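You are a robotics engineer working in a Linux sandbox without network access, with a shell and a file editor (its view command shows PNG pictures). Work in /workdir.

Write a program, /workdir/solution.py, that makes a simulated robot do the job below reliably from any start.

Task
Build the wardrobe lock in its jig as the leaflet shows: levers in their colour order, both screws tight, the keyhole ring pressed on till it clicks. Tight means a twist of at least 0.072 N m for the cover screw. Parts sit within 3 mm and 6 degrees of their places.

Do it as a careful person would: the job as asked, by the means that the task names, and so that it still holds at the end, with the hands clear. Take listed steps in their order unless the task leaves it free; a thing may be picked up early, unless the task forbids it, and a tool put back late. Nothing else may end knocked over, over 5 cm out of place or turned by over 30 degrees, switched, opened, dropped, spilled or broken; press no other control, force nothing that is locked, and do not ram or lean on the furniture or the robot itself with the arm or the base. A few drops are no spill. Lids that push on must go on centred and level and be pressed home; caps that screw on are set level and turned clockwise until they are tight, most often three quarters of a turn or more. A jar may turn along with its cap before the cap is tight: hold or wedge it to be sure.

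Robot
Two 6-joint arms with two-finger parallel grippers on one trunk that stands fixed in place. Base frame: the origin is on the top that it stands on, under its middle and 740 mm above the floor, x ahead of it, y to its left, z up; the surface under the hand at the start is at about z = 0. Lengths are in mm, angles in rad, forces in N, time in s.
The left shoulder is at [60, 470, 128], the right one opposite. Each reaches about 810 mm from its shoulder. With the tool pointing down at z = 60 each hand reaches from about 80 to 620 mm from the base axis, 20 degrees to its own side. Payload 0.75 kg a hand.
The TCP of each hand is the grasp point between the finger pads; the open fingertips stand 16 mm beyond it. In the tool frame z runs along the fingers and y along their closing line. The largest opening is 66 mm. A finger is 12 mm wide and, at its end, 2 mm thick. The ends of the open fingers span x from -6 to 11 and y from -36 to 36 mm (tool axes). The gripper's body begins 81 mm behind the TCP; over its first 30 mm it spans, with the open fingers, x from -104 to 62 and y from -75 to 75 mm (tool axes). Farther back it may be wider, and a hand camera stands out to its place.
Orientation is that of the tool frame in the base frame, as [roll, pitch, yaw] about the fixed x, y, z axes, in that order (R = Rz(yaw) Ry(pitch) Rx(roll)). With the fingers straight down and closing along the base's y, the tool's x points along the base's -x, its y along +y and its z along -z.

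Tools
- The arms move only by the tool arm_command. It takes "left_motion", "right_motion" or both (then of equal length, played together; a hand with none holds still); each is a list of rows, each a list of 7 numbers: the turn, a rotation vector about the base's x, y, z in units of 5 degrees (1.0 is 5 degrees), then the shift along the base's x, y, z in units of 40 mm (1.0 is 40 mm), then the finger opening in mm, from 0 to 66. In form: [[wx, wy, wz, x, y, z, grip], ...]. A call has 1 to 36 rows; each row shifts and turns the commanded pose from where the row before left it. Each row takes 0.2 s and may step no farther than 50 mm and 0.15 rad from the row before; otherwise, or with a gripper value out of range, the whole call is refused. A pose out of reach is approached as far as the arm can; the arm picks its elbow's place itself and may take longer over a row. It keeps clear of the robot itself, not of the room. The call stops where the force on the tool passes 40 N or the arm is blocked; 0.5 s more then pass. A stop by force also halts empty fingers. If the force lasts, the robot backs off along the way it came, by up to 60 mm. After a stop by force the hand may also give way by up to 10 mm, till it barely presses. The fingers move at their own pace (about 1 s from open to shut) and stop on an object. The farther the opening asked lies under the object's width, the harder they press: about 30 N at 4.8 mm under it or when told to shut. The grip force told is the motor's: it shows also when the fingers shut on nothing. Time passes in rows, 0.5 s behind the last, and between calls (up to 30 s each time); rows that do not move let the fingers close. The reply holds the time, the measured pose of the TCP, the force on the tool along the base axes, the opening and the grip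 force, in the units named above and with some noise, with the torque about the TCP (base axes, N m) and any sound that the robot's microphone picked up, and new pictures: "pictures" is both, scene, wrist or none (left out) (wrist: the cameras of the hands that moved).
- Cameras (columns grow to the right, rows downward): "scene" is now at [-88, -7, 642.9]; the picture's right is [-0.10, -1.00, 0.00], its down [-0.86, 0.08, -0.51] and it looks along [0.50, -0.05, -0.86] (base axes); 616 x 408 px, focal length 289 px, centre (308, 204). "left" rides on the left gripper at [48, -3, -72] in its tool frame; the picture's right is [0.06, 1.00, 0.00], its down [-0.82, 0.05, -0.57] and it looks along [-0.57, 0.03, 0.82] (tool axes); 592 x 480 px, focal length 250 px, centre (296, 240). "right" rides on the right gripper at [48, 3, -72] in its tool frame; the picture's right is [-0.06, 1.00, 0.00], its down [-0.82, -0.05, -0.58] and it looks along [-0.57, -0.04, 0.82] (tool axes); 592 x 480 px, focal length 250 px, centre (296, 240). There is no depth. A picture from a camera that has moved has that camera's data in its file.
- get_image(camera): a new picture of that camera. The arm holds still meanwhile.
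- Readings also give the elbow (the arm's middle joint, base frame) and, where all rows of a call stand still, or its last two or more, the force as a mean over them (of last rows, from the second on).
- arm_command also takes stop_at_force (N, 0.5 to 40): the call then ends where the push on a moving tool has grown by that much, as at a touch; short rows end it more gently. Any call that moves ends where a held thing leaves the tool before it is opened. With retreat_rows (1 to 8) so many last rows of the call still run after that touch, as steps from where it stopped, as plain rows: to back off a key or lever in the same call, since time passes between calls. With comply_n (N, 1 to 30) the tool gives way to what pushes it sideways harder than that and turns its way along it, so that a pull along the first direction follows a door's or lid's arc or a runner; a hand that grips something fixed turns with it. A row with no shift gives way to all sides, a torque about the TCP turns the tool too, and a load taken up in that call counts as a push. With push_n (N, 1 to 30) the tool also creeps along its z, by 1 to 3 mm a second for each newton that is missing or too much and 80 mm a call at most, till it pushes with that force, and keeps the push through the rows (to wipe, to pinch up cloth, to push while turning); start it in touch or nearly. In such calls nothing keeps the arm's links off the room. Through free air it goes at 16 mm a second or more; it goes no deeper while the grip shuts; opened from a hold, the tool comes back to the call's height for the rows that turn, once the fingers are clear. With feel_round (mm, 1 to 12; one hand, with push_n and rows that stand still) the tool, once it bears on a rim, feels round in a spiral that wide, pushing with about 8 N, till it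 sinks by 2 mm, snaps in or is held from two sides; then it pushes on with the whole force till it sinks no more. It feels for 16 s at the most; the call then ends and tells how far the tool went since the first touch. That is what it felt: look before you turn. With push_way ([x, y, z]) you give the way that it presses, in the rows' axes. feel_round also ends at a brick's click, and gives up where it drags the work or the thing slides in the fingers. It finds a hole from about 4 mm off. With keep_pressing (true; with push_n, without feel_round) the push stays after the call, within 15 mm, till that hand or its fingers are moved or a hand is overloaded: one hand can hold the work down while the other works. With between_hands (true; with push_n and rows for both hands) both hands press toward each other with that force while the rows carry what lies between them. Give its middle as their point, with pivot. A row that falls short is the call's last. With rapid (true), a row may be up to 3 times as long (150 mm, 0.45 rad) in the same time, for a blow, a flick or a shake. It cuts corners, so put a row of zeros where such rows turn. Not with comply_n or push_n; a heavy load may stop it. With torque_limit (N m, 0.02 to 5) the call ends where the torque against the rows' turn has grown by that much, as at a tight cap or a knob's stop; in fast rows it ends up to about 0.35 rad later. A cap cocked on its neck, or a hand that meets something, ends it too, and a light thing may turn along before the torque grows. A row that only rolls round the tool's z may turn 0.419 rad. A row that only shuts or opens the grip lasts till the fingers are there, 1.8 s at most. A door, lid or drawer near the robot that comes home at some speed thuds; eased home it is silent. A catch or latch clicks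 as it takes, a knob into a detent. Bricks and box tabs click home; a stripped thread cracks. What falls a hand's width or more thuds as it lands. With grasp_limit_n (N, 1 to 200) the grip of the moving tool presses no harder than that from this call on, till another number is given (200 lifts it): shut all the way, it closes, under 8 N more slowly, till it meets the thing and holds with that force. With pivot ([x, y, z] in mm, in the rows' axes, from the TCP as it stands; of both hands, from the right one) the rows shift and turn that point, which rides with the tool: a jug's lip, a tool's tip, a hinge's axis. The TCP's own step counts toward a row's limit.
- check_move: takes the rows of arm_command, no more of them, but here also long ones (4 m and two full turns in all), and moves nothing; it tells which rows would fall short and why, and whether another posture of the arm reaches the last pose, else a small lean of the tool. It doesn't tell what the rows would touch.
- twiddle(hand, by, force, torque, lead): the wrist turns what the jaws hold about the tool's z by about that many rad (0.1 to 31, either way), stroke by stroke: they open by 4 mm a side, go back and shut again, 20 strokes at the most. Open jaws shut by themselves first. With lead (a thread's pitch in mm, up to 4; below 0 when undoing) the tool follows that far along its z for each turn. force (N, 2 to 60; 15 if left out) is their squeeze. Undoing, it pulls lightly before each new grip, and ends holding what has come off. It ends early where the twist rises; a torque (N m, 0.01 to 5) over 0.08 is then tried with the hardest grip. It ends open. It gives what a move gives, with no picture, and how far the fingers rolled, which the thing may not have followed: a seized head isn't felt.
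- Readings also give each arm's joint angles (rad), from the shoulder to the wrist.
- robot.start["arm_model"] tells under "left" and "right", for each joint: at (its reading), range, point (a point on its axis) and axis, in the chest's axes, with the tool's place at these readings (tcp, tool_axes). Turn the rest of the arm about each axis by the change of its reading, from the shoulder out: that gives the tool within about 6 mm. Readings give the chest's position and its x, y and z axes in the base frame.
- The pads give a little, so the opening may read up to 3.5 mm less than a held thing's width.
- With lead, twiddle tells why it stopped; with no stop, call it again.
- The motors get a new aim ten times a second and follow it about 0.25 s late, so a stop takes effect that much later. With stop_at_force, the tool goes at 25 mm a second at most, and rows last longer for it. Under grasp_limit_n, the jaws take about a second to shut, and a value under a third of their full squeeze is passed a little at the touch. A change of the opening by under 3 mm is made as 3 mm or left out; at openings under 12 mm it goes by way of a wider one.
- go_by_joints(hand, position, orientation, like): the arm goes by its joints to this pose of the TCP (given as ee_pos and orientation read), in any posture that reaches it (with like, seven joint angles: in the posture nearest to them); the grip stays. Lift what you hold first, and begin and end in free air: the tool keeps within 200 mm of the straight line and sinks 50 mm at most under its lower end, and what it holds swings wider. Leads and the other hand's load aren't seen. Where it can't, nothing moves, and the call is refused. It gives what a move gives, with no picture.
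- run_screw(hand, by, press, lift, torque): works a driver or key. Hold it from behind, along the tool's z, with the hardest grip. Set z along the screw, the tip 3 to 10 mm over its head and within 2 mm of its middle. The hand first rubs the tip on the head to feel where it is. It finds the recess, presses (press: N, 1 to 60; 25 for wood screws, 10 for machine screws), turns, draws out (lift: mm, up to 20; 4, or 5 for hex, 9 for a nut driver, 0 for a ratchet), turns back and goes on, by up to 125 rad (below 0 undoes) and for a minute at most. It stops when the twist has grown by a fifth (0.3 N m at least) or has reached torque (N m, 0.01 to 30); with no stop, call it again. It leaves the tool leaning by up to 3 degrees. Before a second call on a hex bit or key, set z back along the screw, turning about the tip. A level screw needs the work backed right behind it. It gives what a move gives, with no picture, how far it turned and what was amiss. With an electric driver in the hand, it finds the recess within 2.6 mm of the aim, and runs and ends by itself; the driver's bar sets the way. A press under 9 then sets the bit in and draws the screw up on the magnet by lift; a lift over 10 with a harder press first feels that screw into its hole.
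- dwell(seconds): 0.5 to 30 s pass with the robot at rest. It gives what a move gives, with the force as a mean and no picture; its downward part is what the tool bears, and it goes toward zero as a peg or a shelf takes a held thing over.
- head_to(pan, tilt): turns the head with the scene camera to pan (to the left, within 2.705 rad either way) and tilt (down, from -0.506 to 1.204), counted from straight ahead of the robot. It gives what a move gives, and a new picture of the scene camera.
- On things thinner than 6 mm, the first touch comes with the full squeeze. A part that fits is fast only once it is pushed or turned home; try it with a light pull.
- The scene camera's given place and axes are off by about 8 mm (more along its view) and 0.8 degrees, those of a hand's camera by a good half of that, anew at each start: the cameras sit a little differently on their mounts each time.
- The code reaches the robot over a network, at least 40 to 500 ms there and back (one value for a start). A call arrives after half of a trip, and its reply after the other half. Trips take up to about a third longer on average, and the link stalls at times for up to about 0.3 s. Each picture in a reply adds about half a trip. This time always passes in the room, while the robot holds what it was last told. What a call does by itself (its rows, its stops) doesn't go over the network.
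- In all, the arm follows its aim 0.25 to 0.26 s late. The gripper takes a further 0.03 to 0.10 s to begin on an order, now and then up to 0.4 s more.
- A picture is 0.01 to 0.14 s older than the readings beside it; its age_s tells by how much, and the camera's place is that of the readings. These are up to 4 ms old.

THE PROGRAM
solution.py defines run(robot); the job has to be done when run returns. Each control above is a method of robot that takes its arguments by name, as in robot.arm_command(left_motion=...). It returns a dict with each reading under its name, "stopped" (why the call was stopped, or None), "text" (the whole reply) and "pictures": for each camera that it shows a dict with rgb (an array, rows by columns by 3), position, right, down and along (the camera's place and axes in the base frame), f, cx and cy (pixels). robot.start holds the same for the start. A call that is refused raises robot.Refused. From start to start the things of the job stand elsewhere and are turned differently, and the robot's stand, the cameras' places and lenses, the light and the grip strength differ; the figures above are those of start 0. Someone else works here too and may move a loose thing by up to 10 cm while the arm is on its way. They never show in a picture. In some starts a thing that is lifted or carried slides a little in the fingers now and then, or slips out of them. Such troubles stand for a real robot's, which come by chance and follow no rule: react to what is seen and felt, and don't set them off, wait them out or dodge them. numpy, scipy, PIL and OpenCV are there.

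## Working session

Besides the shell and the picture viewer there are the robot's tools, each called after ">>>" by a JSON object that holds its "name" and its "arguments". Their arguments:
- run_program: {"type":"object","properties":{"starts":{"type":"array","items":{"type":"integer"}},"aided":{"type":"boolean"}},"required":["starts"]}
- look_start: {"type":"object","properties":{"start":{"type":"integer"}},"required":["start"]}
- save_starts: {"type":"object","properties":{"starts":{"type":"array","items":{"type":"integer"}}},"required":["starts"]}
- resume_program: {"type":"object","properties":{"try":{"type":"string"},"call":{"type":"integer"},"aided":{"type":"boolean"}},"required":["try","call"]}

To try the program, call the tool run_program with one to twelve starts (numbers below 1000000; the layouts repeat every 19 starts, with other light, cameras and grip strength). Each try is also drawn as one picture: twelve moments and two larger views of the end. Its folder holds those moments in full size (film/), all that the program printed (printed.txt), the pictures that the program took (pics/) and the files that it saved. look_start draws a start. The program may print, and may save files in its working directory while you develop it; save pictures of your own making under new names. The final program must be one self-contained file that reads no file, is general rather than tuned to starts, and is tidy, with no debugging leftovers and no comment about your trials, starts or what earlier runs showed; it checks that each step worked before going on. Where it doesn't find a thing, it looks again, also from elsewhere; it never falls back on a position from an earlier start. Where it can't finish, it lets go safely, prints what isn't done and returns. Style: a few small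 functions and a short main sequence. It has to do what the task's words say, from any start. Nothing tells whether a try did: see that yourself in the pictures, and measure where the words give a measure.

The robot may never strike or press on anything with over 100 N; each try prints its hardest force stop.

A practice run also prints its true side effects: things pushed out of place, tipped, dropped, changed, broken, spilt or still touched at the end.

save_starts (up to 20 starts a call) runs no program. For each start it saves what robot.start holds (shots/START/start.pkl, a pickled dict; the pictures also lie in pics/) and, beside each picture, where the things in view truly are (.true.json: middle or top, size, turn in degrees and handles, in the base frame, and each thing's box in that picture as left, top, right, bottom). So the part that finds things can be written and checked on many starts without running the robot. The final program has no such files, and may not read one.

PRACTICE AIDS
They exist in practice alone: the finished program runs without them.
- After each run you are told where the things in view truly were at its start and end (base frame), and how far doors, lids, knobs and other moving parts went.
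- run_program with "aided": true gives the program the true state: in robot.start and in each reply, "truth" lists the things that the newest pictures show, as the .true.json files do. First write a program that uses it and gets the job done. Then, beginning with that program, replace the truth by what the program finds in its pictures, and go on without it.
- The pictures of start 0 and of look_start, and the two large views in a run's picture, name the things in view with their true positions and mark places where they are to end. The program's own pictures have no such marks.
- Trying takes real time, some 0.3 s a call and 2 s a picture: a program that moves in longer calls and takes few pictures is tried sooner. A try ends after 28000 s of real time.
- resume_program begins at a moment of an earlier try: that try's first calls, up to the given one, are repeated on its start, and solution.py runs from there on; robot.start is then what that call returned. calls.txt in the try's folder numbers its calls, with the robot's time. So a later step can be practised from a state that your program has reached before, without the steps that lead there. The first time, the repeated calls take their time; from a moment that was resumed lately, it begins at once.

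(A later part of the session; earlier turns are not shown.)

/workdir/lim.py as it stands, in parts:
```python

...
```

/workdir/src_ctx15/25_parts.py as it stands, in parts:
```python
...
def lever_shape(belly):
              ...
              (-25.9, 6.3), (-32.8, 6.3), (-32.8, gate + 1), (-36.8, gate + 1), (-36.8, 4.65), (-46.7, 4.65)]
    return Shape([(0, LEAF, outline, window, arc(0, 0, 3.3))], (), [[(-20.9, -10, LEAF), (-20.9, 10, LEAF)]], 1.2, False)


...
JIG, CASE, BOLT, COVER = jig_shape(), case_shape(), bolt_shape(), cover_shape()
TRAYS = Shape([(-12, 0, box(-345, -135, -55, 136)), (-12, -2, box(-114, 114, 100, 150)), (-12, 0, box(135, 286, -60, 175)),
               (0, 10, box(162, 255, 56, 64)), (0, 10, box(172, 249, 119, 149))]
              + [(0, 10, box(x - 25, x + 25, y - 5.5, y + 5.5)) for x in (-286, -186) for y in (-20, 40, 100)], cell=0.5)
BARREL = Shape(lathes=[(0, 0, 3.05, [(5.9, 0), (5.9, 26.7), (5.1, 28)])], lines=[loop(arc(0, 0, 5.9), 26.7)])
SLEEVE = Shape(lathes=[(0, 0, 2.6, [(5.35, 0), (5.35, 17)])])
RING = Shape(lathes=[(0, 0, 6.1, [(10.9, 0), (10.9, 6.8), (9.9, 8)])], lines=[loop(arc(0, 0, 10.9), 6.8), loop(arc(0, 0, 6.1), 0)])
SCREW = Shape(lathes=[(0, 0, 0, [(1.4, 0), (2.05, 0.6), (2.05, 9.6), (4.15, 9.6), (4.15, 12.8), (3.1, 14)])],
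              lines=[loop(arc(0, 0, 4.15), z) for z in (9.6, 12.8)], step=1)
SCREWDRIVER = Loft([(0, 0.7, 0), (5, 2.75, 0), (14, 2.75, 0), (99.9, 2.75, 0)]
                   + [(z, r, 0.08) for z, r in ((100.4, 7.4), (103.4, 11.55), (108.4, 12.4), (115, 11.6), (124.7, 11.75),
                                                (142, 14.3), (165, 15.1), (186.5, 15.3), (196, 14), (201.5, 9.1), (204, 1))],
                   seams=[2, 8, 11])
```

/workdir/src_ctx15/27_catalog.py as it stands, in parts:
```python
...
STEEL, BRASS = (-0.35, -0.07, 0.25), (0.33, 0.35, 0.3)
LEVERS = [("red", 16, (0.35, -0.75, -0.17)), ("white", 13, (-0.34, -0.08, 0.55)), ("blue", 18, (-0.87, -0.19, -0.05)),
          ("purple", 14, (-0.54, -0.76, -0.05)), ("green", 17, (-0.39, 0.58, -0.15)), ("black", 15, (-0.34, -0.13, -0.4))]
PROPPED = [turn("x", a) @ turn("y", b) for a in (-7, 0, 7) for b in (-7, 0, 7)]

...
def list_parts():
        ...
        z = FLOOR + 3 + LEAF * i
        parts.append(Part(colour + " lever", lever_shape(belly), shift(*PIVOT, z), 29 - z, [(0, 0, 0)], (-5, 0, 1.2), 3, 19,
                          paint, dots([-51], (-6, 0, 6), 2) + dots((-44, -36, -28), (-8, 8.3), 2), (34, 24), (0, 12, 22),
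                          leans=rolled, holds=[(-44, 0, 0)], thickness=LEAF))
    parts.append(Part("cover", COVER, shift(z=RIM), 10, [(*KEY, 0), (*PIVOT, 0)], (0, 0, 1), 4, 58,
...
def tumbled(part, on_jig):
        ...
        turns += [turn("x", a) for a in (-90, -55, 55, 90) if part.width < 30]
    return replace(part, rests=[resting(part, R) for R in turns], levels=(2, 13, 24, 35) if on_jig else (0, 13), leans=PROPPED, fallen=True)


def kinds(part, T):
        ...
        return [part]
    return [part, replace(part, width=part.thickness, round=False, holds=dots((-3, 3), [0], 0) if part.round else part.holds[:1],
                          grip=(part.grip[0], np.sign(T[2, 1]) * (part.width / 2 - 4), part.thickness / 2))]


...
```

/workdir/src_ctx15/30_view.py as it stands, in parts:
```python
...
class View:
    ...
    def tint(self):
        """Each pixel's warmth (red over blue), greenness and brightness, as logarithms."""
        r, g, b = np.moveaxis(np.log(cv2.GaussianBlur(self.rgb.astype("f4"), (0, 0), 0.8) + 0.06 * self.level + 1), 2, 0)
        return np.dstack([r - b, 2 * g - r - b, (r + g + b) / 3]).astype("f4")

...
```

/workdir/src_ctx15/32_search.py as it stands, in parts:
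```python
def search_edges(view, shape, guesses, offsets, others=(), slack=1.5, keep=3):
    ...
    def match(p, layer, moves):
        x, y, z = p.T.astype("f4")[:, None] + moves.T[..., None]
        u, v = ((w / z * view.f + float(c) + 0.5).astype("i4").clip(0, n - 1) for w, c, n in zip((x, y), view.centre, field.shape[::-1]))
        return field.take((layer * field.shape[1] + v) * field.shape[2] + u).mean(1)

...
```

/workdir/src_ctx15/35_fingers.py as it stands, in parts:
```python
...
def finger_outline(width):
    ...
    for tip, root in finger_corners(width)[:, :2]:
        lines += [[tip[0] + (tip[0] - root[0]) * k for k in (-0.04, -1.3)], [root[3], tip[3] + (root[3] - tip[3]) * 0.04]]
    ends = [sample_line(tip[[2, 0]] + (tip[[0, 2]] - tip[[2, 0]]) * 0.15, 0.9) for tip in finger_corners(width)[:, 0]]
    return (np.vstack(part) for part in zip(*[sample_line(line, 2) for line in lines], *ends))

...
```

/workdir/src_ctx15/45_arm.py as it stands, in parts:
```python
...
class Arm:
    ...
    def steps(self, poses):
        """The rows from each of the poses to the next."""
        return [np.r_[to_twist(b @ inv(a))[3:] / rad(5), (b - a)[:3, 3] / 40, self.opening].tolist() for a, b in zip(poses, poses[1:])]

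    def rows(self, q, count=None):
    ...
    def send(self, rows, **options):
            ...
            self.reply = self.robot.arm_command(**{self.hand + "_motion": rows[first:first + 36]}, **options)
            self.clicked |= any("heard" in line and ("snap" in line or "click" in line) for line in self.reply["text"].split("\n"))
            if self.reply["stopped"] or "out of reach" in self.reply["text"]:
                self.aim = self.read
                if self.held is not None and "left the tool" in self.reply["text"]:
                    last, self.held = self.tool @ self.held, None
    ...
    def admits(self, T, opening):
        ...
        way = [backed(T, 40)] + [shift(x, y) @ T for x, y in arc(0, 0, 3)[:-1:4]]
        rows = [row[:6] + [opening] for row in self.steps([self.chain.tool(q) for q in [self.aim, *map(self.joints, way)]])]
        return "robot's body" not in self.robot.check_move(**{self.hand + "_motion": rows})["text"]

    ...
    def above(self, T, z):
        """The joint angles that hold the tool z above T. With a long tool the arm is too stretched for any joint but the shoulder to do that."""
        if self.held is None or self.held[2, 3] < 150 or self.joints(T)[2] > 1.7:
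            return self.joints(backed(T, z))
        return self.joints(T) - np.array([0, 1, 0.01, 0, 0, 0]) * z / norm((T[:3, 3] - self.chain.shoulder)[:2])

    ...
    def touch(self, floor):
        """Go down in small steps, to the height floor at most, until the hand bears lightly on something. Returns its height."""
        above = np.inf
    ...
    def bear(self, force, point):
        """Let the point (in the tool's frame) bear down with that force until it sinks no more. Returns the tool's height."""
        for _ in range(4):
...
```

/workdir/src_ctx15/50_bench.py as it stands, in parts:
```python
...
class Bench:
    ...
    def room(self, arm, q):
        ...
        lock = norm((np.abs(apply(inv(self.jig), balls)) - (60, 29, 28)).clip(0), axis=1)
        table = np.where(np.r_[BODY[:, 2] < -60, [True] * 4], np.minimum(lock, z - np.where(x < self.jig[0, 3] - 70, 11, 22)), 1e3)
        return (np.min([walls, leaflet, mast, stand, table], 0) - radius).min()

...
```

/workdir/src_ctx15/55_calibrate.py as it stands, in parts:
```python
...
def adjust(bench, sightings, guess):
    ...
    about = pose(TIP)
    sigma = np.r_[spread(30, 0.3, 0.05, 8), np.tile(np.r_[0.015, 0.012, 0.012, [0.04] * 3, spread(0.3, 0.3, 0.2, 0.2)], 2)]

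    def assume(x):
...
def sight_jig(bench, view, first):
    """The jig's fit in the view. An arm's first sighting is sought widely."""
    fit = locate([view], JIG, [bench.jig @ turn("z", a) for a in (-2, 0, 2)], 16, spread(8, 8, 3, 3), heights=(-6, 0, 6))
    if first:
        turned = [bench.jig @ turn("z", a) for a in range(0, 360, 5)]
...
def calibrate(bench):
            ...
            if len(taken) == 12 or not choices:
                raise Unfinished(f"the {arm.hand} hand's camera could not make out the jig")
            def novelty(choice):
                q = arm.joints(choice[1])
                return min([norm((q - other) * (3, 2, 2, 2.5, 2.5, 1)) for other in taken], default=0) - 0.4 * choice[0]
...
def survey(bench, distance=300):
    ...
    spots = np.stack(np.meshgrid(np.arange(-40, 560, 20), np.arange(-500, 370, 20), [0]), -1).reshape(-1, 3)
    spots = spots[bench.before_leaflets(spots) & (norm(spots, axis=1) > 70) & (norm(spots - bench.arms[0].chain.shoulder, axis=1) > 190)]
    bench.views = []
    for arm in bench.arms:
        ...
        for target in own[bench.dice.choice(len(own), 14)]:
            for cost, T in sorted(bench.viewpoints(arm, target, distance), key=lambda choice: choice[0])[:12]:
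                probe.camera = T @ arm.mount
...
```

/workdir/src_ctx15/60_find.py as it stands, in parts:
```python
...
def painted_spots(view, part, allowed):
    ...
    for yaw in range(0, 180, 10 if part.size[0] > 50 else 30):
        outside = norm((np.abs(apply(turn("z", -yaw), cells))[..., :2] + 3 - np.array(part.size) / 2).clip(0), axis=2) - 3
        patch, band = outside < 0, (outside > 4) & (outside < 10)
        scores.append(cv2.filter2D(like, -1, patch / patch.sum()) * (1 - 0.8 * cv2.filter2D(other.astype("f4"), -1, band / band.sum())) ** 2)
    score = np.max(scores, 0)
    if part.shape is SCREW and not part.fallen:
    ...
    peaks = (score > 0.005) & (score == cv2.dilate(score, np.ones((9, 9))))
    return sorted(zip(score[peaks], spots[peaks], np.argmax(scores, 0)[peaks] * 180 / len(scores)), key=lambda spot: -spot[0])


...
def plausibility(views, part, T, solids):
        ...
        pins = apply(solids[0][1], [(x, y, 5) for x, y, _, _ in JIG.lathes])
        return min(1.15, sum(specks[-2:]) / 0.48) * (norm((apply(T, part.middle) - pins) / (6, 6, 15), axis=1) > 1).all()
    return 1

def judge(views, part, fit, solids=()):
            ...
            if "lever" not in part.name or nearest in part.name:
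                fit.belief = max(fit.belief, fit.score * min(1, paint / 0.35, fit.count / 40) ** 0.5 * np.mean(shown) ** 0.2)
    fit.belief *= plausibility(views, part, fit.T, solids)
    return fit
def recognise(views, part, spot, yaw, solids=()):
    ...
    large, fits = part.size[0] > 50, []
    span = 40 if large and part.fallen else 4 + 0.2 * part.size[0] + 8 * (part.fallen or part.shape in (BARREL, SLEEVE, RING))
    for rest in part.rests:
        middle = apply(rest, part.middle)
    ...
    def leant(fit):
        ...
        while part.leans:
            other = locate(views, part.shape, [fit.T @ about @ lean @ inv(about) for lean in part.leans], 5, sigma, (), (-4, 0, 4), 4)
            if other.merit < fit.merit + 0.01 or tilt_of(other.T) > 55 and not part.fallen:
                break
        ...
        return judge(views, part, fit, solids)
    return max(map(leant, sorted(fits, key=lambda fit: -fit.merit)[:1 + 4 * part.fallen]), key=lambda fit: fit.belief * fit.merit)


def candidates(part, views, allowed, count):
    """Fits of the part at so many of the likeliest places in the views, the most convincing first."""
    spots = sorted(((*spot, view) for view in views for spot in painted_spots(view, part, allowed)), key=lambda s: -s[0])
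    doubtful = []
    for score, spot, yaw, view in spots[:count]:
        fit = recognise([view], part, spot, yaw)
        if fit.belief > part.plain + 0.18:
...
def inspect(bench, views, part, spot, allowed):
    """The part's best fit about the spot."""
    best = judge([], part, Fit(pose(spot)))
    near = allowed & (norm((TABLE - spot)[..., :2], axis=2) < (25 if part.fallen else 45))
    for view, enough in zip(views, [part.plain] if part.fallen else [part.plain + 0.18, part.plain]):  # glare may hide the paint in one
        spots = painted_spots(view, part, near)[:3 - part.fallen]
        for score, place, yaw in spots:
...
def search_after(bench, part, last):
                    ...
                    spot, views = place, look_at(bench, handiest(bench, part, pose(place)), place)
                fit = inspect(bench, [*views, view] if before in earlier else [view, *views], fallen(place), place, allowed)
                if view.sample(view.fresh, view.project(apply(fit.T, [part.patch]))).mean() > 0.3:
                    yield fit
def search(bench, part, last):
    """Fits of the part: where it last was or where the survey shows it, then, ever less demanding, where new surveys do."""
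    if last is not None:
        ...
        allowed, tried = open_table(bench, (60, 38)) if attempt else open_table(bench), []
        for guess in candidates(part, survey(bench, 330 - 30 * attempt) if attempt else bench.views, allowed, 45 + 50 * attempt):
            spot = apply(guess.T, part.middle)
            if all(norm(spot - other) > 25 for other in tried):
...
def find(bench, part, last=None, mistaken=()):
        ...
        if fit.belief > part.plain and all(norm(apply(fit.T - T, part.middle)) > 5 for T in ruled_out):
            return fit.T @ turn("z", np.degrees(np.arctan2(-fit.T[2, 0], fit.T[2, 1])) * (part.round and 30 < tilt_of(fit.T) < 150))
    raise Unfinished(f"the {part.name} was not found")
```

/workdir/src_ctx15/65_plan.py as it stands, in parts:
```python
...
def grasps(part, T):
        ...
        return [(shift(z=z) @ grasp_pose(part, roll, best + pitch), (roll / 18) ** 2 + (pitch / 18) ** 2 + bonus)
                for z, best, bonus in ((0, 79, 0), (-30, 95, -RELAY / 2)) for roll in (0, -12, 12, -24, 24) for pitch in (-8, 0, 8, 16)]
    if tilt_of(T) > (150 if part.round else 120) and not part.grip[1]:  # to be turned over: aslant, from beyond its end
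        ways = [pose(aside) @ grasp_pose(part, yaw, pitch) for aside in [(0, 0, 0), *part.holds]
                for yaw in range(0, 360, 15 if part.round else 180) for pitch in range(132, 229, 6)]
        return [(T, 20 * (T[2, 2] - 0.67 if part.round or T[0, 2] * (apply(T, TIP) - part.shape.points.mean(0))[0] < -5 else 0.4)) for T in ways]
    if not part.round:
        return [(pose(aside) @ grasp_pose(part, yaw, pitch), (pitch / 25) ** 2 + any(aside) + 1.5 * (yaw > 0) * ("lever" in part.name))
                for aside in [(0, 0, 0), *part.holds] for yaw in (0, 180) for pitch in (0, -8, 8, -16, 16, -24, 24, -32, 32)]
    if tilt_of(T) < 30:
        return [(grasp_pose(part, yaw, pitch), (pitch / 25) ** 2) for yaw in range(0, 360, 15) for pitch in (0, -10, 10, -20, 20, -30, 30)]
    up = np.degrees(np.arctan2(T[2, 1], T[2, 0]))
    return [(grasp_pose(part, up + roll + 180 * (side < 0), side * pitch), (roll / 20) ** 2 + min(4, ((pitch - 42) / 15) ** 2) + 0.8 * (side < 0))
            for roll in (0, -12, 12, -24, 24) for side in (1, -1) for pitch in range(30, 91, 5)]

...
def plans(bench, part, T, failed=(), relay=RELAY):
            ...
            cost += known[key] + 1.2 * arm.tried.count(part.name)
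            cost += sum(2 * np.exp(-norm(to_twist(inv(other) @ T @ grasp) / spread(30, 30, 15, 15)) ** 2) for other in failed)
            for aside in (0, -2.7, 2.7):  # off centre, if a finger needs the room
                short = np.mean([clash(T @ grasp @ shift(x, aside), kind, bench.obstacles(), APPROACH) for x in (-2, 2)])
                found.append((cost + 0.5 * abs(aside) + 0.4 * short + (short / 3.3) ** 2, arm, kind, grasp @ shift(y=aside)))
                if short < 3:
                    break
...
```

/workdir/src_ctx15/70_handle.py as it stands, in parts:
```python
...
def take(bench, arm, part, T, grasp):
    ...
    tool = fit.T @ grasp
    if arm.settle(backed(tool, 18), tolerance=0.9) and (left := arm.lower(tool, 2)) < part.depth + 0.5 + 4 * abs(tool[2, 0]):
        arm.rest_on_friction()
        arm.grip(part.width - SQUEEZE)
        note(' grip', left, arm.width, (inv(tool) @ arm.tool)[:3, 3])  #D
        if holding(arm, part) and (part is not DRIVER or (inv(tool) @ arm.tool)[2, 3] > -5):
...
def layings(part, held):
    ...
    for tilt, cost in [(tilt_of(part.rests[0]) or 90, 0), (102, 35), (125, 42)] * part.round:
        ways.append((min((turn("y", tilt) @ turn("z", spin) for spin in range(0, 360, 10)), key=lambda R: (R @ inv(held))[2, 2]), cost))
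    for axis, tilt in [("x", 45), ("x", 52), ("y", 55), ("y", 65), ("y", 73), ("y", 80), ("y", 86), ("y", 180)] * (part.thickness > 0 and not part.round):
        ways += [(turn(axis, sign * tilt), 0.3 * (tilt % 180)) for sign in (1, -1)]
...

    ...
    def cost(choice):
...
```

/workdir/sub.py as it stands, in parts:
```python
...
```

```bash
cd /workdir && cat > wrap.py <<'EOF'
from sub import sub
def S(f, a, b): sub('src/' + f + '.py', a, b)
# parts
S('25_parts', '''arc(0, 0, 3.3))], (), [[(-20.9, -10, LEAF), (-20.9, 10, LEAF)]], 1.2, False)''',
  '''arc(0, 0, 3.3))], (), [paint_edge], 1.2, False)''')
S('25_parts', '''    return Shape([(0, LEAF, outline''', '''    paint_edge = [(-20.9, -10, LEAF), (-20.9, 10, LEAF)]
    return Shape([(0, LEAF, outline''')
S('25_parts', '''TRAYS = Shape([(-12, 0, box(-345, -135, -55, 136)), (-12, -2, box(-114, 114, 100, 150)), (-12, 0, box(135, 286, -60, 175)),
               (0, 10, box(162, 255, 56, 64)), (0, 10, box(172, 249, 119, 149))]
              + [(0, 10, box(x - 25, x + 25, y - 5.5, y + 5.5)) for x in (-286, -186) for y in (-20, 40, 100)], cell=0.5)''',
'''TRAYS = Shape([(-12, 0, box(-345, -135, -55, 136)), (-12, -2, box(-114, 114, 100, 150)),
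               (-12, 0, box(135, 286, -60, 175)), (0, 10, box(162, 255, 56, 64)), (0, 10, box(172, 249, 119, 149))]
              + [(0, 10, box(x - 25, x + 25, y - 5.5, y + 5.5)) for x in (-286, -186) for y in (-20, 40, 100)],
              cell=0.5)''')
S('25_parts', '''(9.9, 8)])], lines=[loop''', '''(9.9, 8)])],
             lines=[loop''')
S('25_parts', '''SCREWDRIVER = Loft([(0, 0.7, 0), (5, 2.75, 0), (14, 2.75, 0), (99.9, 2.75, 0)]
                   + [(z, r, 0.08) for z, r in ((100.4, 7.4), (103.4, 11.55), (108.4, 12.4), (115, 11.6), (124.7, 11.75),
                                                (142, 14.3), (165, 15.1), (186.5, 15.3), (196, 14), (201.5, 9.1), (204, 1))],
                   seams=[2, 8, 11])''',
'''HANDLE = [(100.4, 7.4), (103.4, 11.55), (108.4, 12.4), (115, 11.6), (124.7, 11.75), (142, 14.3), (165, 15.1),
          (186.5, 15.3), (196, 14), (201.5, 9.1), (204, 1)]
SCREWDRIVER = Loft([(0, 0.7, 0), (5, 2.75, 0), (14, 2.75, 0), (99.9, 2.75, 0)] + [(z, r, 0.08) for z, r in HANDLE],
                   seams=[2, 8, 11])''')
# catalog
S('27_catalog', '''LEVERS = [("red", 16, (0.35, -0.75, -0.17)), ("white", 13, (-0.34, -0.08, 0.55)), ("blue", 18, (-0.87, -0.19, -0.05)),
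          ("purple", 14, (-0.54, -0.76, -0.05)), ("green", 17, (-0.39, 0.58, -0.15)), ("black", 15, (-0.34, -0.13, -0.4))]''',
'''LEVERS = [("red", 16, (0.35, -0.75, -0.17)), ("white", 13, (-0.34, -0.08, 0.55)),
          ("blue", 18, (-0.87, -0.19, -0.05)), ("purple", 14, (-0.54, -0.76, -0.05)),
          ("green", 17, (-0.39, 0.58, -0.15)), ("black", 15, (-0.34, -0.13, -0.4))]''')
S('27_catalog', '''        parts.append(Part(colour + " lever", lever_shape(belly), shift(*PIVOT, z), 29 - z, [(0, 0, 0)], (-5, 0, 1.2), 3, 19,
                          paint, dots([-51], (-6, 0, 6), 2) + dots((-44, -36, -28), (-8, 8.3), 2), (34, 24), (0, 12, 22),
''', '''        painted = dots([-51], (-6, 0, 6), 2) + dots((-44, -36, -28), (-8, 8.3), 2)
        parts.append(Part(colour + " lever", lever_shape(belly), shift(*PIVOT, z), 29 - z, [(0, 0, 0)],
                          (-5, 0, 1.2), 3, 19, paint, painted, (34, 24), (0, 12, 22),
''')
S('27_catalog', '''else (0, 13), leans=PROPPED, fallen=True)''', '''else (0, 13),
                   leans=PROPPED, fallen=True)''')
S('27_catalog', '''    return [part, replace(part, width=part.thickness, round=False, holds=dots((-3, 3), [0], 0) if part.round else part.holds[:1],
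''', '''    holds = dots((-3, 3), [0], 0) if part.round else part.holds[:1]
    return [part, replace(part, width=part.thickness, round=False, holds=holds,
''')
# view
S('30_view', '''        r, g, b = np.moveaxis(np.log(cv2.GaussianBlur(self.rgb.astype("f4"), (0, 0), 0.8) + 0.06 * self.level + 1), 2, 0)
''', '''        image = cv2.GaussianBlur(self.rgb.astype("f4"), (0, 0), 0.8)
        r, g, b = np.moveaxis(np.log(image + 0.06 * self.level + 1), 2, 0)
''')
S('32_search', '''.clip(0, n - 1) for w, c, n''', '''.clip(0, n - 1)
                for w, c, n''')
S('35_fingers', '''for k in (-0.04, -1.3)], [root[3]''', '''for k in (-0.04, -1.3)],
                  [root[3]''')
# arm
S('45_arm', '''self.opening].tolist() for a, b in''', '''self.opening].tolist()
                for a, b in''')
S('45_arm', '''            self.clicked |= any("heard" in line and ("snap" in line or "click" in line) for line in self.reply["text"].split("\\n"))
''', '''            self.clicked |= any("heard" in line and ("snap" in line or "click" in line)
                                for line in self.reply["text"].split("\\n"))
''')
S('45_arm', '''        rows = [row[:6] + [opening] for row in self.steps([self.chain.tool(q) for q in [self.aim, *map(self.joints, way)]])]
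''', '''        poses = [self.chain.tool(q) for q in [self.aim, *map(self.joints, way)]]
        rows = [row[:6] + [opening] for row in self.steps(poses)]
''')
S('45_arm', '''z above T. With a long tool the arm is too stretched for any joint but the shoulder to do that."""''',
  '''z above T.

        With a long tool the arm is too stretched for any joint but the shoulder to do that.
        """''')
S('45_arm', '''"""Go down in small steps, to the height floor at most, until the hand bears lightly on something. Returns its height."""''',
  '''"""Step down, to the height floor at most, until the hand bears lightly on something. Returns its height."""''')
S('45_arm', '''"""Let the point (in the tool's frame) bear down with that force until it sinks no more. Returns the tool's height."""''',
  '''"""Let the tool's point bear down with that force until it sinks no more. Returns the tool's height."""''')
# bench
S('50_bench', '''        table = np.where(np.r_[BODY[:, 2] < -60, [True] * 4], np.minimum(lock, z - np.where(x < self.jig[0, 3] - 70, 11, 22)), 1e3)
''', '''        trays = z - np.where(x < self.jig[0, 3] - 70, 11, 22)
        table = np.where(np.r_[BODY[:, 2] < -60, [True] * 4], np.minimum(lock, trays), 1e3)
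''')
# calibrate
S('55_calibrate', '''    sigma = np.r_[spread(30, 0.3, 0.05, 8), np.tile(np.r_[0.015, 0.012, 0.012, [0.04] * 3, spread(0.3, 0.3, 0.2, 0.2)], 2)]
''', '''    per_arm = np.r_[0.015, 0.012, 0.012, [0.04] * 3, spread(0.3, 0.3, 0.2, 0.2)]
    sigma = np.r_[spread(30, 0.3, 0.05, 8), per_arm, per_arm]
''')
S('55_calibrate', '''    fit = locate([view], JIG, [bench.jig @ turn("z", a) for a in (-2, 0, 2)], 16, spread(8, 8, 3, 3), heights=(-6, 0, 6))
''', '''    turned = [bench.jig @ turn("z", a) for a in (-2, 0, 2)]
    fit = locate([view], JIG, turned, 16, spread(8, 8, 3, 3), heights=(-6, 0, 6))
''')
S('55_calibrate', '''    spots = spots[bench.before_leaflets(spots) & (norm(spots, axis=1) > 70) & (norm(spots - bench.arms[0].chain.shoulder, axis=1) > 190)]
''', '''    off_robot = (norm(spots, axis=1) > 70) & (norm(spots - bench.arms[0].chain.shoulder, axis=1) > 190)
    spots = spots[bench.before_leaflets(spots) & off_robot]
''')
S('55_calibrate', '''            for cost, T in sorted(bench.viewpoints''', '''            for _, T in sorted(bench.viewpoints''')
S('55_calibrate', '''could not make out the jig")
''', '''could not make out the jig")

''')
# find
S('60_find', '''        outside = norm((np.abs(apply(turn("z", -yaw), cells))[..., :2] + 3 - np.array(part.size) / 2).clip(0), axis=2) - 3
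''', '''        away = np.abs(apply(turn("z", -yaw), cells))[..., :2]
        outside = norm((away + 3 - np.array(part.size) / 2).clip(0), axis=2) - 3
''')
S('60_find', '''        scores.append(cv2.filter2D(like, -1, patch / patch.sum()) * (1 - 0.8 * cv2.filter2D(other.astype("f4"), -1, band / band.sum())) ** 2)
''', '''        bare = 1 - 0.8 * cv2.filter2D(other.astype("f4"), -1, band / band.sum())
        scores.append(cv2.filter2D(like, -1, patch / patch.sum()) * bare ** 2)
''')
S('60_find', '''    return sorted(zip(score[peaks], spots[peaks], np.argmax(scores, 0)[peaks] * 180 / len(scores)), key=lambda spot: -spot[0])
''', '''    yaws = np.argmax(scores, 0)[peaks] * 180 / len(scores)
    return sorted(zip(score[peaks], spots[peaks], yaws), key=lambda spot: -spot[0])
''')
S('60_find', '''        return min(1.15, sum(specks[-2:]) / 0.48) * (norm((apply(T, part.middle) - pins) / (6, 6, 15), axis=1) > 1).all()
''', '''        off_pins = (norm((apply(T, part.middle) - pins) / (6, 6, 15), axis=1) > 1).all()
        return min(1.15, sum(specks[-2:]) / 0.48) * off_pins
''')
S('60_find', '''                fit.belief = max(fit.belief, fit.score * min(1, paint / 0.35, fit.count / 40) ** 0.5 * np.mean(shown) ** 0.2)
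''', '''                evidence = min(1, paint / 0.35, fit.count / 40) ** 0.5
                fit.belief = max(fit.belief, fit.score * evidence * np.mean(shown) ** 0.2)
''')
S('60_find', '''    span = 40 if large and part.fallen else 4 + 0.2 * part.size[0] + 8 * (part.fallen or part.shape in (BARREL, SLEEVE, RING))
''', '''    vague = part.fallen or part.shape in (BARREL, SLEEVE, RING)
    span = 40 if large and part.fallen else 4 + 0.2 * part.size[0] + 8 * vague
''')
S('60_find', '''            other = locate(views, part.shape, [fit.T @ about @ lean @ inv(about) for lean in part.leans], 5, sigma, (), (-4, 0, 4), 4)
''', '''            leaning = [fit.T @ about @ lean @ inv(about) for lean in part.leans]
            other = locate(views, part.shape, leaning, 5, sigma, (), (-4, 0, 4), 4)
''')
S('60_find', '''    return max(map(leant, sorted(fits, key=lambda fit: -fit.merit)[:1 + 4 * part.fallen]), key=lambda fit: fit.belief * fit.merit)
''', '''    fits = sorted(fits, key=lambda fit: -fit.merit)[:1 + 4 * part.fallen]
    return max(map(leant, fits), key=lambda fit: fit.belief * fit.merit)
''')
S('60_find', '''    spots = sorted(((*spot, view) for view in views for spot in painted_spots(view, part, allowed)), key=lambda s: -s[0])
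    doubtful = []
    for score, spot, yaw, view in spots[:count]:
''', '''    spots, doubtful = [(*spot, view) for view in views for spot in painted_spots(view, part, allowed)], []
    for score, spot, yaw, view in sorted(spots, key=lambda spot: -spot[0])[:count]:
''')
S('60_find', '''    """The part's best fit about the spot."""''', '''    """The part's best fit about the spot. In doubt both views are searched, since glare may hide the paint in one."""''')
S('60_find', '''  # glare may hide the paint in one
''', '''
''')
S('60_find', '''                fit = inspect(bench, [*views, view] if before in earlier else [view, *views], fallen(place), place, allowed)
''', '''                nearest_first = [*views, view] if before in earlier else [view, *views]
                fit = inspect(bench, nearest_first, fallen(place), place, allowed)
''')
S('60_find', '''"""Fits of the part: where it last was or where the survey shows it, then, ever less demanding, where new surveys do."""''',
  '''"""Fits of the part: where it last was or the survey shows it, then, ever less demanding, where new surveys do."""''')
S('60_find', '''        for guess in candidates(part, survey(bench, 330 - 30 * attempt) if attempt else bench.views, allowed, 45 + 50 * attempt):
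''', '''        overview = survey(bench, 330 - 30 * attempt) if attempt else bench.views
        for guess in candidates(part, overview, allowed, 45 + 50 * attempt):
''')
S('60_find', '''            return fit.T @ turn("z", np.degrees(np.arctan2(-fit.T[2, 0], fit.T[2, 1])) * (part.round and 30 < tilt_of(fit.T) < 150))
''', '''            on_its_side = part.round and 30 < tilt_of(fit.T) < 150
            return fit.T @ turn("z", np.degrees(np.arctan2(-fit.T[2, 0], fit.T[2, 1])) * on_its_side)
''')
# plan
S('65_plan', '''(-30, 95, -RELAY / 2)) for roll''', '''(-30, 95, -RELAY / 2))
                for roll''')
S('65_plan', '''        return [(T, 20 * (T[2, 2] - 0.67 if part.round or T[0, 2] * (apply(T, TIP) - part.shape.points.mean(0))[0] < -5 else 0.4)) for T in ways]
''', '''        middle = part.shape.points.mean(0)
        return [(way, 20 * (way[2, 2] - 0.67 if part.round or way[0, 2] * (apply(way, TIP) - middle)[0] < -5 else 0.4))
                for way in ways]
''')
S('65_plan', '''        return [(pose(aside) @ grasp_pose(part, yaw, pitch), (pitch / 25) ** 2 + any(aside) + 1.5 * (yaw > 0) * ("lever" in part.name))
                for aside in [(0, 0, 0), *part.holds] for yaw in (0, 180) for pitch in (0, -8, 8, -16, 16, -24, 24, -32, 32)]
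''', '''        return [(pose(aside) @ grasp_pose(part, yaw, pitch),
                 (pitch / 25) ** 2 + any(aside) + 1.5 * (yaw > 0) * ("lever" in part.name))
                for aside in [(0, 0, 0), *part.holds]
                for yaw in (0, 180) for pitch in (0, -8, 8, -16, 16, -24, 24, -32, 32)]
''')
S('65_plan', '''(pitch / 25) ** 2) for yaw in range(0, 360, 15)''', '''(pitch / 25) ** 2)
                for yaw in range(0, 360, 15)''')
S('65_plan', '''side * pitch), (roll / 20)''', '''side * pitch),
             (roll / 20)''')
S('65_plan', '''** 2) for other in failed)''', '''** 2)
                        for other in failed)''')
S('65_plan', '''                short = np.mean([clash(T @ grasp @ shift(x, aside), kind, bench.obstacles(), APPROACH) for x in (-2, 2)])
                found.append((cost + 0.5 * abs(aside) + 0.4 * short + (short / 3.3) ** 2, arm, kind, grasp @ shift(y=aside)))
''', '''                moved = grasp @ shift(y=aside)
                short = np.mean([clash(T @ moved @ shift(x), kind, bench.obstacles(), APPROACH) for x in (-2, 2)])
                found.append((cost + 0.5 * abs(aside) + 0.4 * short + (short / 3.3) ** 2, arm, kind, moved))
''')
# handle
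S('70_handle', '''and (left := arm.lower(tool, 2)) <''', '''and arm.lower(tool, 2) <''')
S('70_handle', '''note(' grip', left, arm.width''', '''note(' grip', float((arm.tool - tool)[2, 3]), arm.width''')
S('70_handle', '''        ways.append((min((turn("y", tilt) @ turn("z", spin) for spin in range(0, 360, 10)), key=lambda R: (R @ inv(held))[2, 2]), cost))
    for axis, tilt in [("x", 45), ("x", 52), ("y", 55), ("y", 65), ("y", 73), ("y", 80), ("y", 86), ("y", 180)] * (part.thickness > 0 and not part.round):
        ways += [(turn(axis, sign * tilt), 0.3 * (tilt % 180)) for sign in (1, -1)]
''', '''        spins = [turn("y", tilt) @ turn("z", spin) for spin in range(0, 360, 10)]
        ways.append((min(spins, key=lambda R: (R @ inv(held))[2, 2]), cost))
    if part.thickness and not part.round:
        for axis, tilt in ("x", 45), ("x", 52), ("y", 55), ("y", 65), ("y", 73), ("y", 80), ("y", 86), ("y", 180):
            ways += [(turn(axis, sign * tilt), 0.3 * (tilt % 180)) for sign in (1, -1)]
''')
S('70_handle', '''        return strain + (extra or min((plan[0] for plan in (plans(bench, part, place, relay=25) if strain < 5 else ())), default=30))
''', '''        if extra or strain >= 5:
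            return strain + (extra or 30)
        return strain + min((plan[0] for plan in plans(bench, part, place, relay=25)), default=30)
''')
S('70_handle', '''@ DOWN @ pose(-TIP) for yaw in range(0, 360, 30) for pitch in (0, 20)]
    arm, tool = min(((arm, tool) for arm in bench.arms for tool in tools), key=lambda way: bench.strain(*way)
                    + bench.strain(way[0], pose(step) @ way[1]) + depth_in(bench.obstacles(), apply(way[1], finger_points(0))))
    arm.opening = 0
    if np.isfinite(bench.strain(arm, tool)) and bench.go(arm, raised(tool, 25)) and arm.settle(raised(tool, 20), tolerance=1):
        left = arm.lower(raised(tool, -3), 12)
''', '''@ DOWN @ pose(-TIP)
             for yaw in range(0, 360, 30) for pitch in (0, 20)]
    arm, tool = min(product(bench.arms, tools), key=lambda way: effort(*way))
    arm.opening = 0
    arrived = np.isfinite(bench.strain(arm, tool)) and bench.go(arm, raised(tool, 25))
    if arrived and arm.settle(raised(tool, 20), tolerance=1):
        arm.lower(raised(tool, -3), 12)
''')
S('70_handle', '''default=30) + norm(step) / 30
''', '''default=30) + norm(step) / 30

    def effort(arm, tool):
        blocked = depth_in(bench.obstacles(), apply(tool, finger_points(0)))
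        return bench.strain(arm, tool) + bench.strain(arm, pose(step) @ tool) + blocked
''')
S('70_handle', '''note(' dragged', left, step''', '''note(' dragged', step''')
S('70_handle', '''        cost, arm, kind, grasp = next(''', '''        _, arm, kind, grasp = next(''')
S('70_handle', '''note(' plan', arm.hand, cost,''', '''note(' plan', arm.hand, _,''')
S('70_handle', '''"""The poses of the jig and of the lock's frame in the view, the latter by the case and the cover if they are there."""
    fits = [locate([view], JIG, [bench.jig], span, spread(2, 1, 0.5, 1), bench.solids()[1:] + list(hand), keep=1) for span in (0, 5)]''',
'''"""The poses of the jig and of the lock in the view, the latter by the case and the cover if they are there."""
    fits = [locate([view], JIG, [bench.jig], span, spread(2, 1, 0.5, 1), bench.solids()[1:] + list(hand), keep=1)
            for span in (0, 5)]''')
S('70_handle', '''  # these are seen end on, which tells nothing of their lean and depth''', '''  # seen end on, these show nothing of their lean and depth''')
S('70_handle', '''about=about) for reach in (2, 4)]''', '''about=about)
            for reach in (2, 4)]''')
S('70_handle', '''    fit = max((locate(views, SCREW, [bench.jig @ seat], span, spread(1, 2, 2, 3), bench.solids(), 1.5 * np.arange(-span, span + 1), keep=5)
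               for span in (1, 4)), key=lambda fit: fit.score - 0.015 * off(fit))
''', '''    fits = [locate(views, SCREW, [bench.jig @ seat], span, spread(1, 2, 2, 3), bench.solids(),
                   heights=1.5 * np.arange(-span, span + 1), keep=5) for span in (1, 4)]
    fit = max(fits, key=lambda fit: fit.score - 0.015 * off(fit))
''')
S('70_handle', '''- middle)) for cost, T in bench.viewpoints(arm, middle, 140 if small else 165)]
    costs = np.array([cost + 12 * abs(ray[2] - 0.88) + 0.2 * norm(arm.joints(T) - arm.aim) + 2 * abs(T[:3, 1] @ bench.jig[:3, 1])
                      for cost, T, ray in choices])''', '''- middle))
               for cost, T in bench.viewpoints(arm, middle, 140 if small else 165)]
    costs = np.array([cost + 12 * abs(ray[2] - 0.88) + 0.2 * norm(arm.joints(T) - arm.aim)
                      + 2 * abs(T[:3, 1] @ bench.jig[:3, 1]) for cost, T, ray in choices])''')
# driver, fasten
S('80_driver', '''"""Set the driver's tip in the corner and go from one stance to another, so that the driver swivels between the loosened pads."""''',
  '''"""Set the driver's tip in the corner and change the stance, so that it swivels between the loosened pads."""''')
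S('85_fasten', '''"""The tool's pose with the tip on the point, the wrist as straight above it as the arm allows, and the last joint at roll."""''',
  '''"""The tool's pose with the tip on the point, the wrist as straight above it as it gets, the last joint at roll."""''')
S('85_fasten', '''    arm = min(bench.arms, key=lambda arm: bench.strain(arm, over(arm, tip, point, roll)) + norm(arm.chain.shoulder - point) / 100)
''', '''    arm = min(bench.arms,
              key=lambda arm: bench.strain(arm, over(arm, tip, point, roll)) + norm(arm.chain.shoulder - point) / 100)
''')
S('85_fasten', '''    grasp = [shift(-33, 0, RIM) @ turn("z", yaw) @ turn("y", pitch) @ DOWN @ pose((0, 0, 3) - TIP)
             for pitch in (0, -10, 10, -20, 20) for yaw in (0, 180)]
    arm, grasp = min(((arm, T) for arm in bench.arms for T in grasp), key=lambda way: bench.strain(way[0], bench.jig @ way[1]) + 9 * way[1][2, 0] ** 2)
''', '''    across = [shift(-33, 0, RIM) @ turn("z", yaw) @ turn("y", pitch) @ DOWN @ pose((0, 0, 3) - TIP)
              for pitch in (0, -10, 10, -20, 20) for yaw in (0, 180)]
    arm, grasp = min(product(bench.arms, across),
                     key=lambda way: bench.strain(way[0], bench.jig @ way[1]) + 9 * way[1][2, 0] ** 2)
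''')
S('85_fasten', '''    left = arm.lower(T, 3)
''', '''    arm.lower(T, 3)
''')
S('85_fasten', '''note(' square', left, arm.width''', '''note(' square', float((arm.tool - T)[2, 3]), arm.width''')
EOF
python wrap.py && grep -nv '#D$' src/*.py | awk -F: '{l=$0; sub(/^[^:]*:[^:]*:/,"",l); if (length(l)>120) print $0}'
cat > clean.sh <<'EOF'
#!/bin/bash
cd /workdir; cat src/*.py | grep -v '#D$' > ${1:-solution.py}; python lint.py ${1:-solution.py}; wc -l ${1:-solution.py}
EOF
cat > lint.py <<'EOF'
import ast, sys, builtins, symtable, re
src = open(sys.argv[1]).read(); tree = ast.parse(src)
loads = {n.id for n in ast.walk(tree) if isinstance(n, ast.Name) and isinstance(n.ctx, ast.Load)}
attrs = {n.attr for n in ast.walk(tree) if isinstance(n, ast.Attribute) and isinstance(n.ctx, ast.Load)}
top = symtable.symtable(src, 'x', 'exec')
names = {s.get_name() for s in top.get_symbols() if s.is_assigned() or s.is_imported() or s.is_namespace()}
for n in sorted(names - loads - {'run'}): print('unused global', n)
def walk(t):
    for s in t.get_symbols():
        if s.is_global() and s.is_referenced() and s.get_name() not in names and not hasattr(builtins, s.get_name()): print('undefined', s.get_name(), 'in', t.get_name())
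    for c in t.get_children(): walk(c)
walk(top)
for f in ast.walk(tree):
    if isinstance(f, ast.FunctionDef):
        l = {n.id for n in ast.walk(f) if isinstance(n, ast.Name) and isinstance(n.ctx, ast.Load)}
        st = {n.id for n in ast.walk(f) if isinstance(n, ast.Name) and isinstance(n.ctx, ast.Store)} | {a.arg for a in f.args.args}
        for n in st - l - {'_', 'self'}: print('unused local', n, 'in', f.name)
    if isinstance(f, ast.ClassDef):
        for m in f.body:
            if isinstance(m, ast.FunctionDef) and m.name not in attrs and not m.name.startswith('__'): print('unused method', m.name)
            if isinstance(m, ast.AnnAssign) and m.target.id not in attrs: print('unused field', m.target.id)
for n in {n.attr for n in ast.walk(tree) if isinstance(n, ast.Attribute) and isinstance(n.ctx, ast.Store)} - attrs: print('unused attr', n)
for i, l in enumerate(src.split('\n')):
    if len(l) > 120 or re.search(r'\bnote\(|truth|#D|open\(', l): print(i + 1, l)
EOF
chmod +x clean.sh; ./clean.sh /tmp/clean.py
```

```text
src/85_fasten.py:130:    """Tighten the cover's screws with the driver and see the driver back in its place. False if the lock is not in its jig then."""
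2037     """Tighten the cover's screws with the driver and see the driver back in its place. False if the lock is not in its jig then."""
2115 /tmp/clean.py
```

```bash
cd /workdir && python - <<'EOF'
from sub import sub
sub('src/85_fasten.py','''see the driver back in its place. False if the lock is not in its jig then."""''','''see the driver back in its place.

    False if the lock is not in its jig then.
    """''')
EOF
./clean.sh /tmp/clean.py; ./build.sh hooks.py lim.py; cat tins.py | head -40; time timeout 150 python tins.py 075 | tail -12
```

```text
2118 /tmp/clean.py
2226 solution.py
from dev import *
import re
from multiprocessing import Pool
def one(run):
    b,L,P=bench_of(run[5:]); P['screwdriver']=DRIVER; out=[]; built={}
    for l in L['notes']:
        w=l.split()
        if '==== done' in l: built={P[n]:T for n,T in L['marks'][l.split('done ')[1].split(' wall')[0]]['built'].items()}
        m=re.match(r'(\d+)/(\d+) inspect (.*) False (\S+) tilt (\S+) \[(.*?)\]',l)
        if not m: continue
        i=int(m[2]); part=P[m[3]]; old=float(m[4]); e=np.array(m[6].split(),float)
        if old>part.plain+0.18 and norm(e)<15 and not (part.round and part.shape is not SCREW): continue
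        key={'case':'lock case','bolt':'lock bolt','cover':'lock cover','screwdriver':'cross screwdriver'}.get(part.name,'cover screw' if 'screw' in part.name else part.name.replace(' lever',' lock lever'))
        cs=[np.array(t['centre']) for t in L['looks'][i]['truth'] if t['name']==key]
        views=[look_view(L['looks'][k]) for k in (i-1,i)]; b.built=built
        spot=np.mean([v.on_plane(v.centre+(0,-0.42*v.f),8) for v in views],0)
        t=time.time(); f=inspect(b,views,part,spot,open_table(b))
        p=part.shape.points; c=apply(f.T,(p.min(0)+p.max(0))/2)
        out.append((run[5:8]+'_'+run[14:],i,part.name,part.plain,old,norm(e),f.belief,min([norm(c-x) for x in cs],default=999),time.time()-t))
    return out
with Pool(2) as p: R=sum(p.map(one,sorted(sum((glob.glob('runs/'+a+'*') for a in sys.argv[1:]),[]))),[])
print(len(R),'time',np.mean([r[-1] for r in R]))
for k,n in ((4,'old'),(6,'new')): print(n,'hits',sum(r[k]>r[3] and r[k+1]<15 for r in R),'false',sum(r[k]>r[3] and r[k+1]>=15 for r in R))
for r in R:
    if (r[4]>r[3])!=(r[6]>r[3]) or (r[6]>r[3]-0.06 and r[7]>15): print(*r[:3],'%.2f: %.2f (%.0f) -> %.2f (%.0f)'%r[3:8])
real	2m30.022s
user	0m0.579s
sys	0m0.082s
```

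```bash
cd /workdir && pkill -f tins.py; cat > tsmoke.py <<'EOF'
from dev import *
run=sorted(glob.glob('runs/075*'))[0]
b,L,P=bench_of(run[5:]); b.built={}
S=L['marks']['survey']; b.views=[look_view(L['looks'][i]) for i in S['views']]
t=time.time()
for name in ('bolt','key barrel'):
    part=P[name]
    f=next(candidates(part,b.views,open_table(b),45)); print(name,f.belief,f.T[:3,3],time.time()-t)
    w=plans(b,part,f.T); print(len(w),w[0][0]); arm=w[0][1]; arm.held=inv(w[0][3])
    b.go=lambda *a:True
    for a in b.arms: a.send=lambda *a,**k:True; a.lower=lambda *a,**k:0; a.settle=lambda *a,**k:True
    print(set_down(b,arm,part)[:3,3],time.time()-t)
    print(drag(b,part,f.T)[:3,3],time.time()-t)
    print(len(plans(b,part,f.T@turn('x',180))),len(plans(b,part,f.T@turn('x',90))))
EOF
time timeout 100 python tsmoke.py
```

```text
bolt 0.8120594272013273 [ 311.23 -284.44   23.31] 4.279005289077759
72 0.04393925354081507
[134.93  -3.18   0.  ] 6.573934078216553
[ 301.23 -267.12   23.31] 7.93839693069458
234 36
key barrel 0.8114988619315058 [ 452.76 -248.35   -0.31] 9.467857360839844
117 0.4171578305724717
[140.33  40.33   0.  ] 14.403577327728271
[ 435.44 -238.35   -0.31] 17.557481288909912
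276 204
real	0m18.608s
user	0m18.155s
sys	0m0.552s
```

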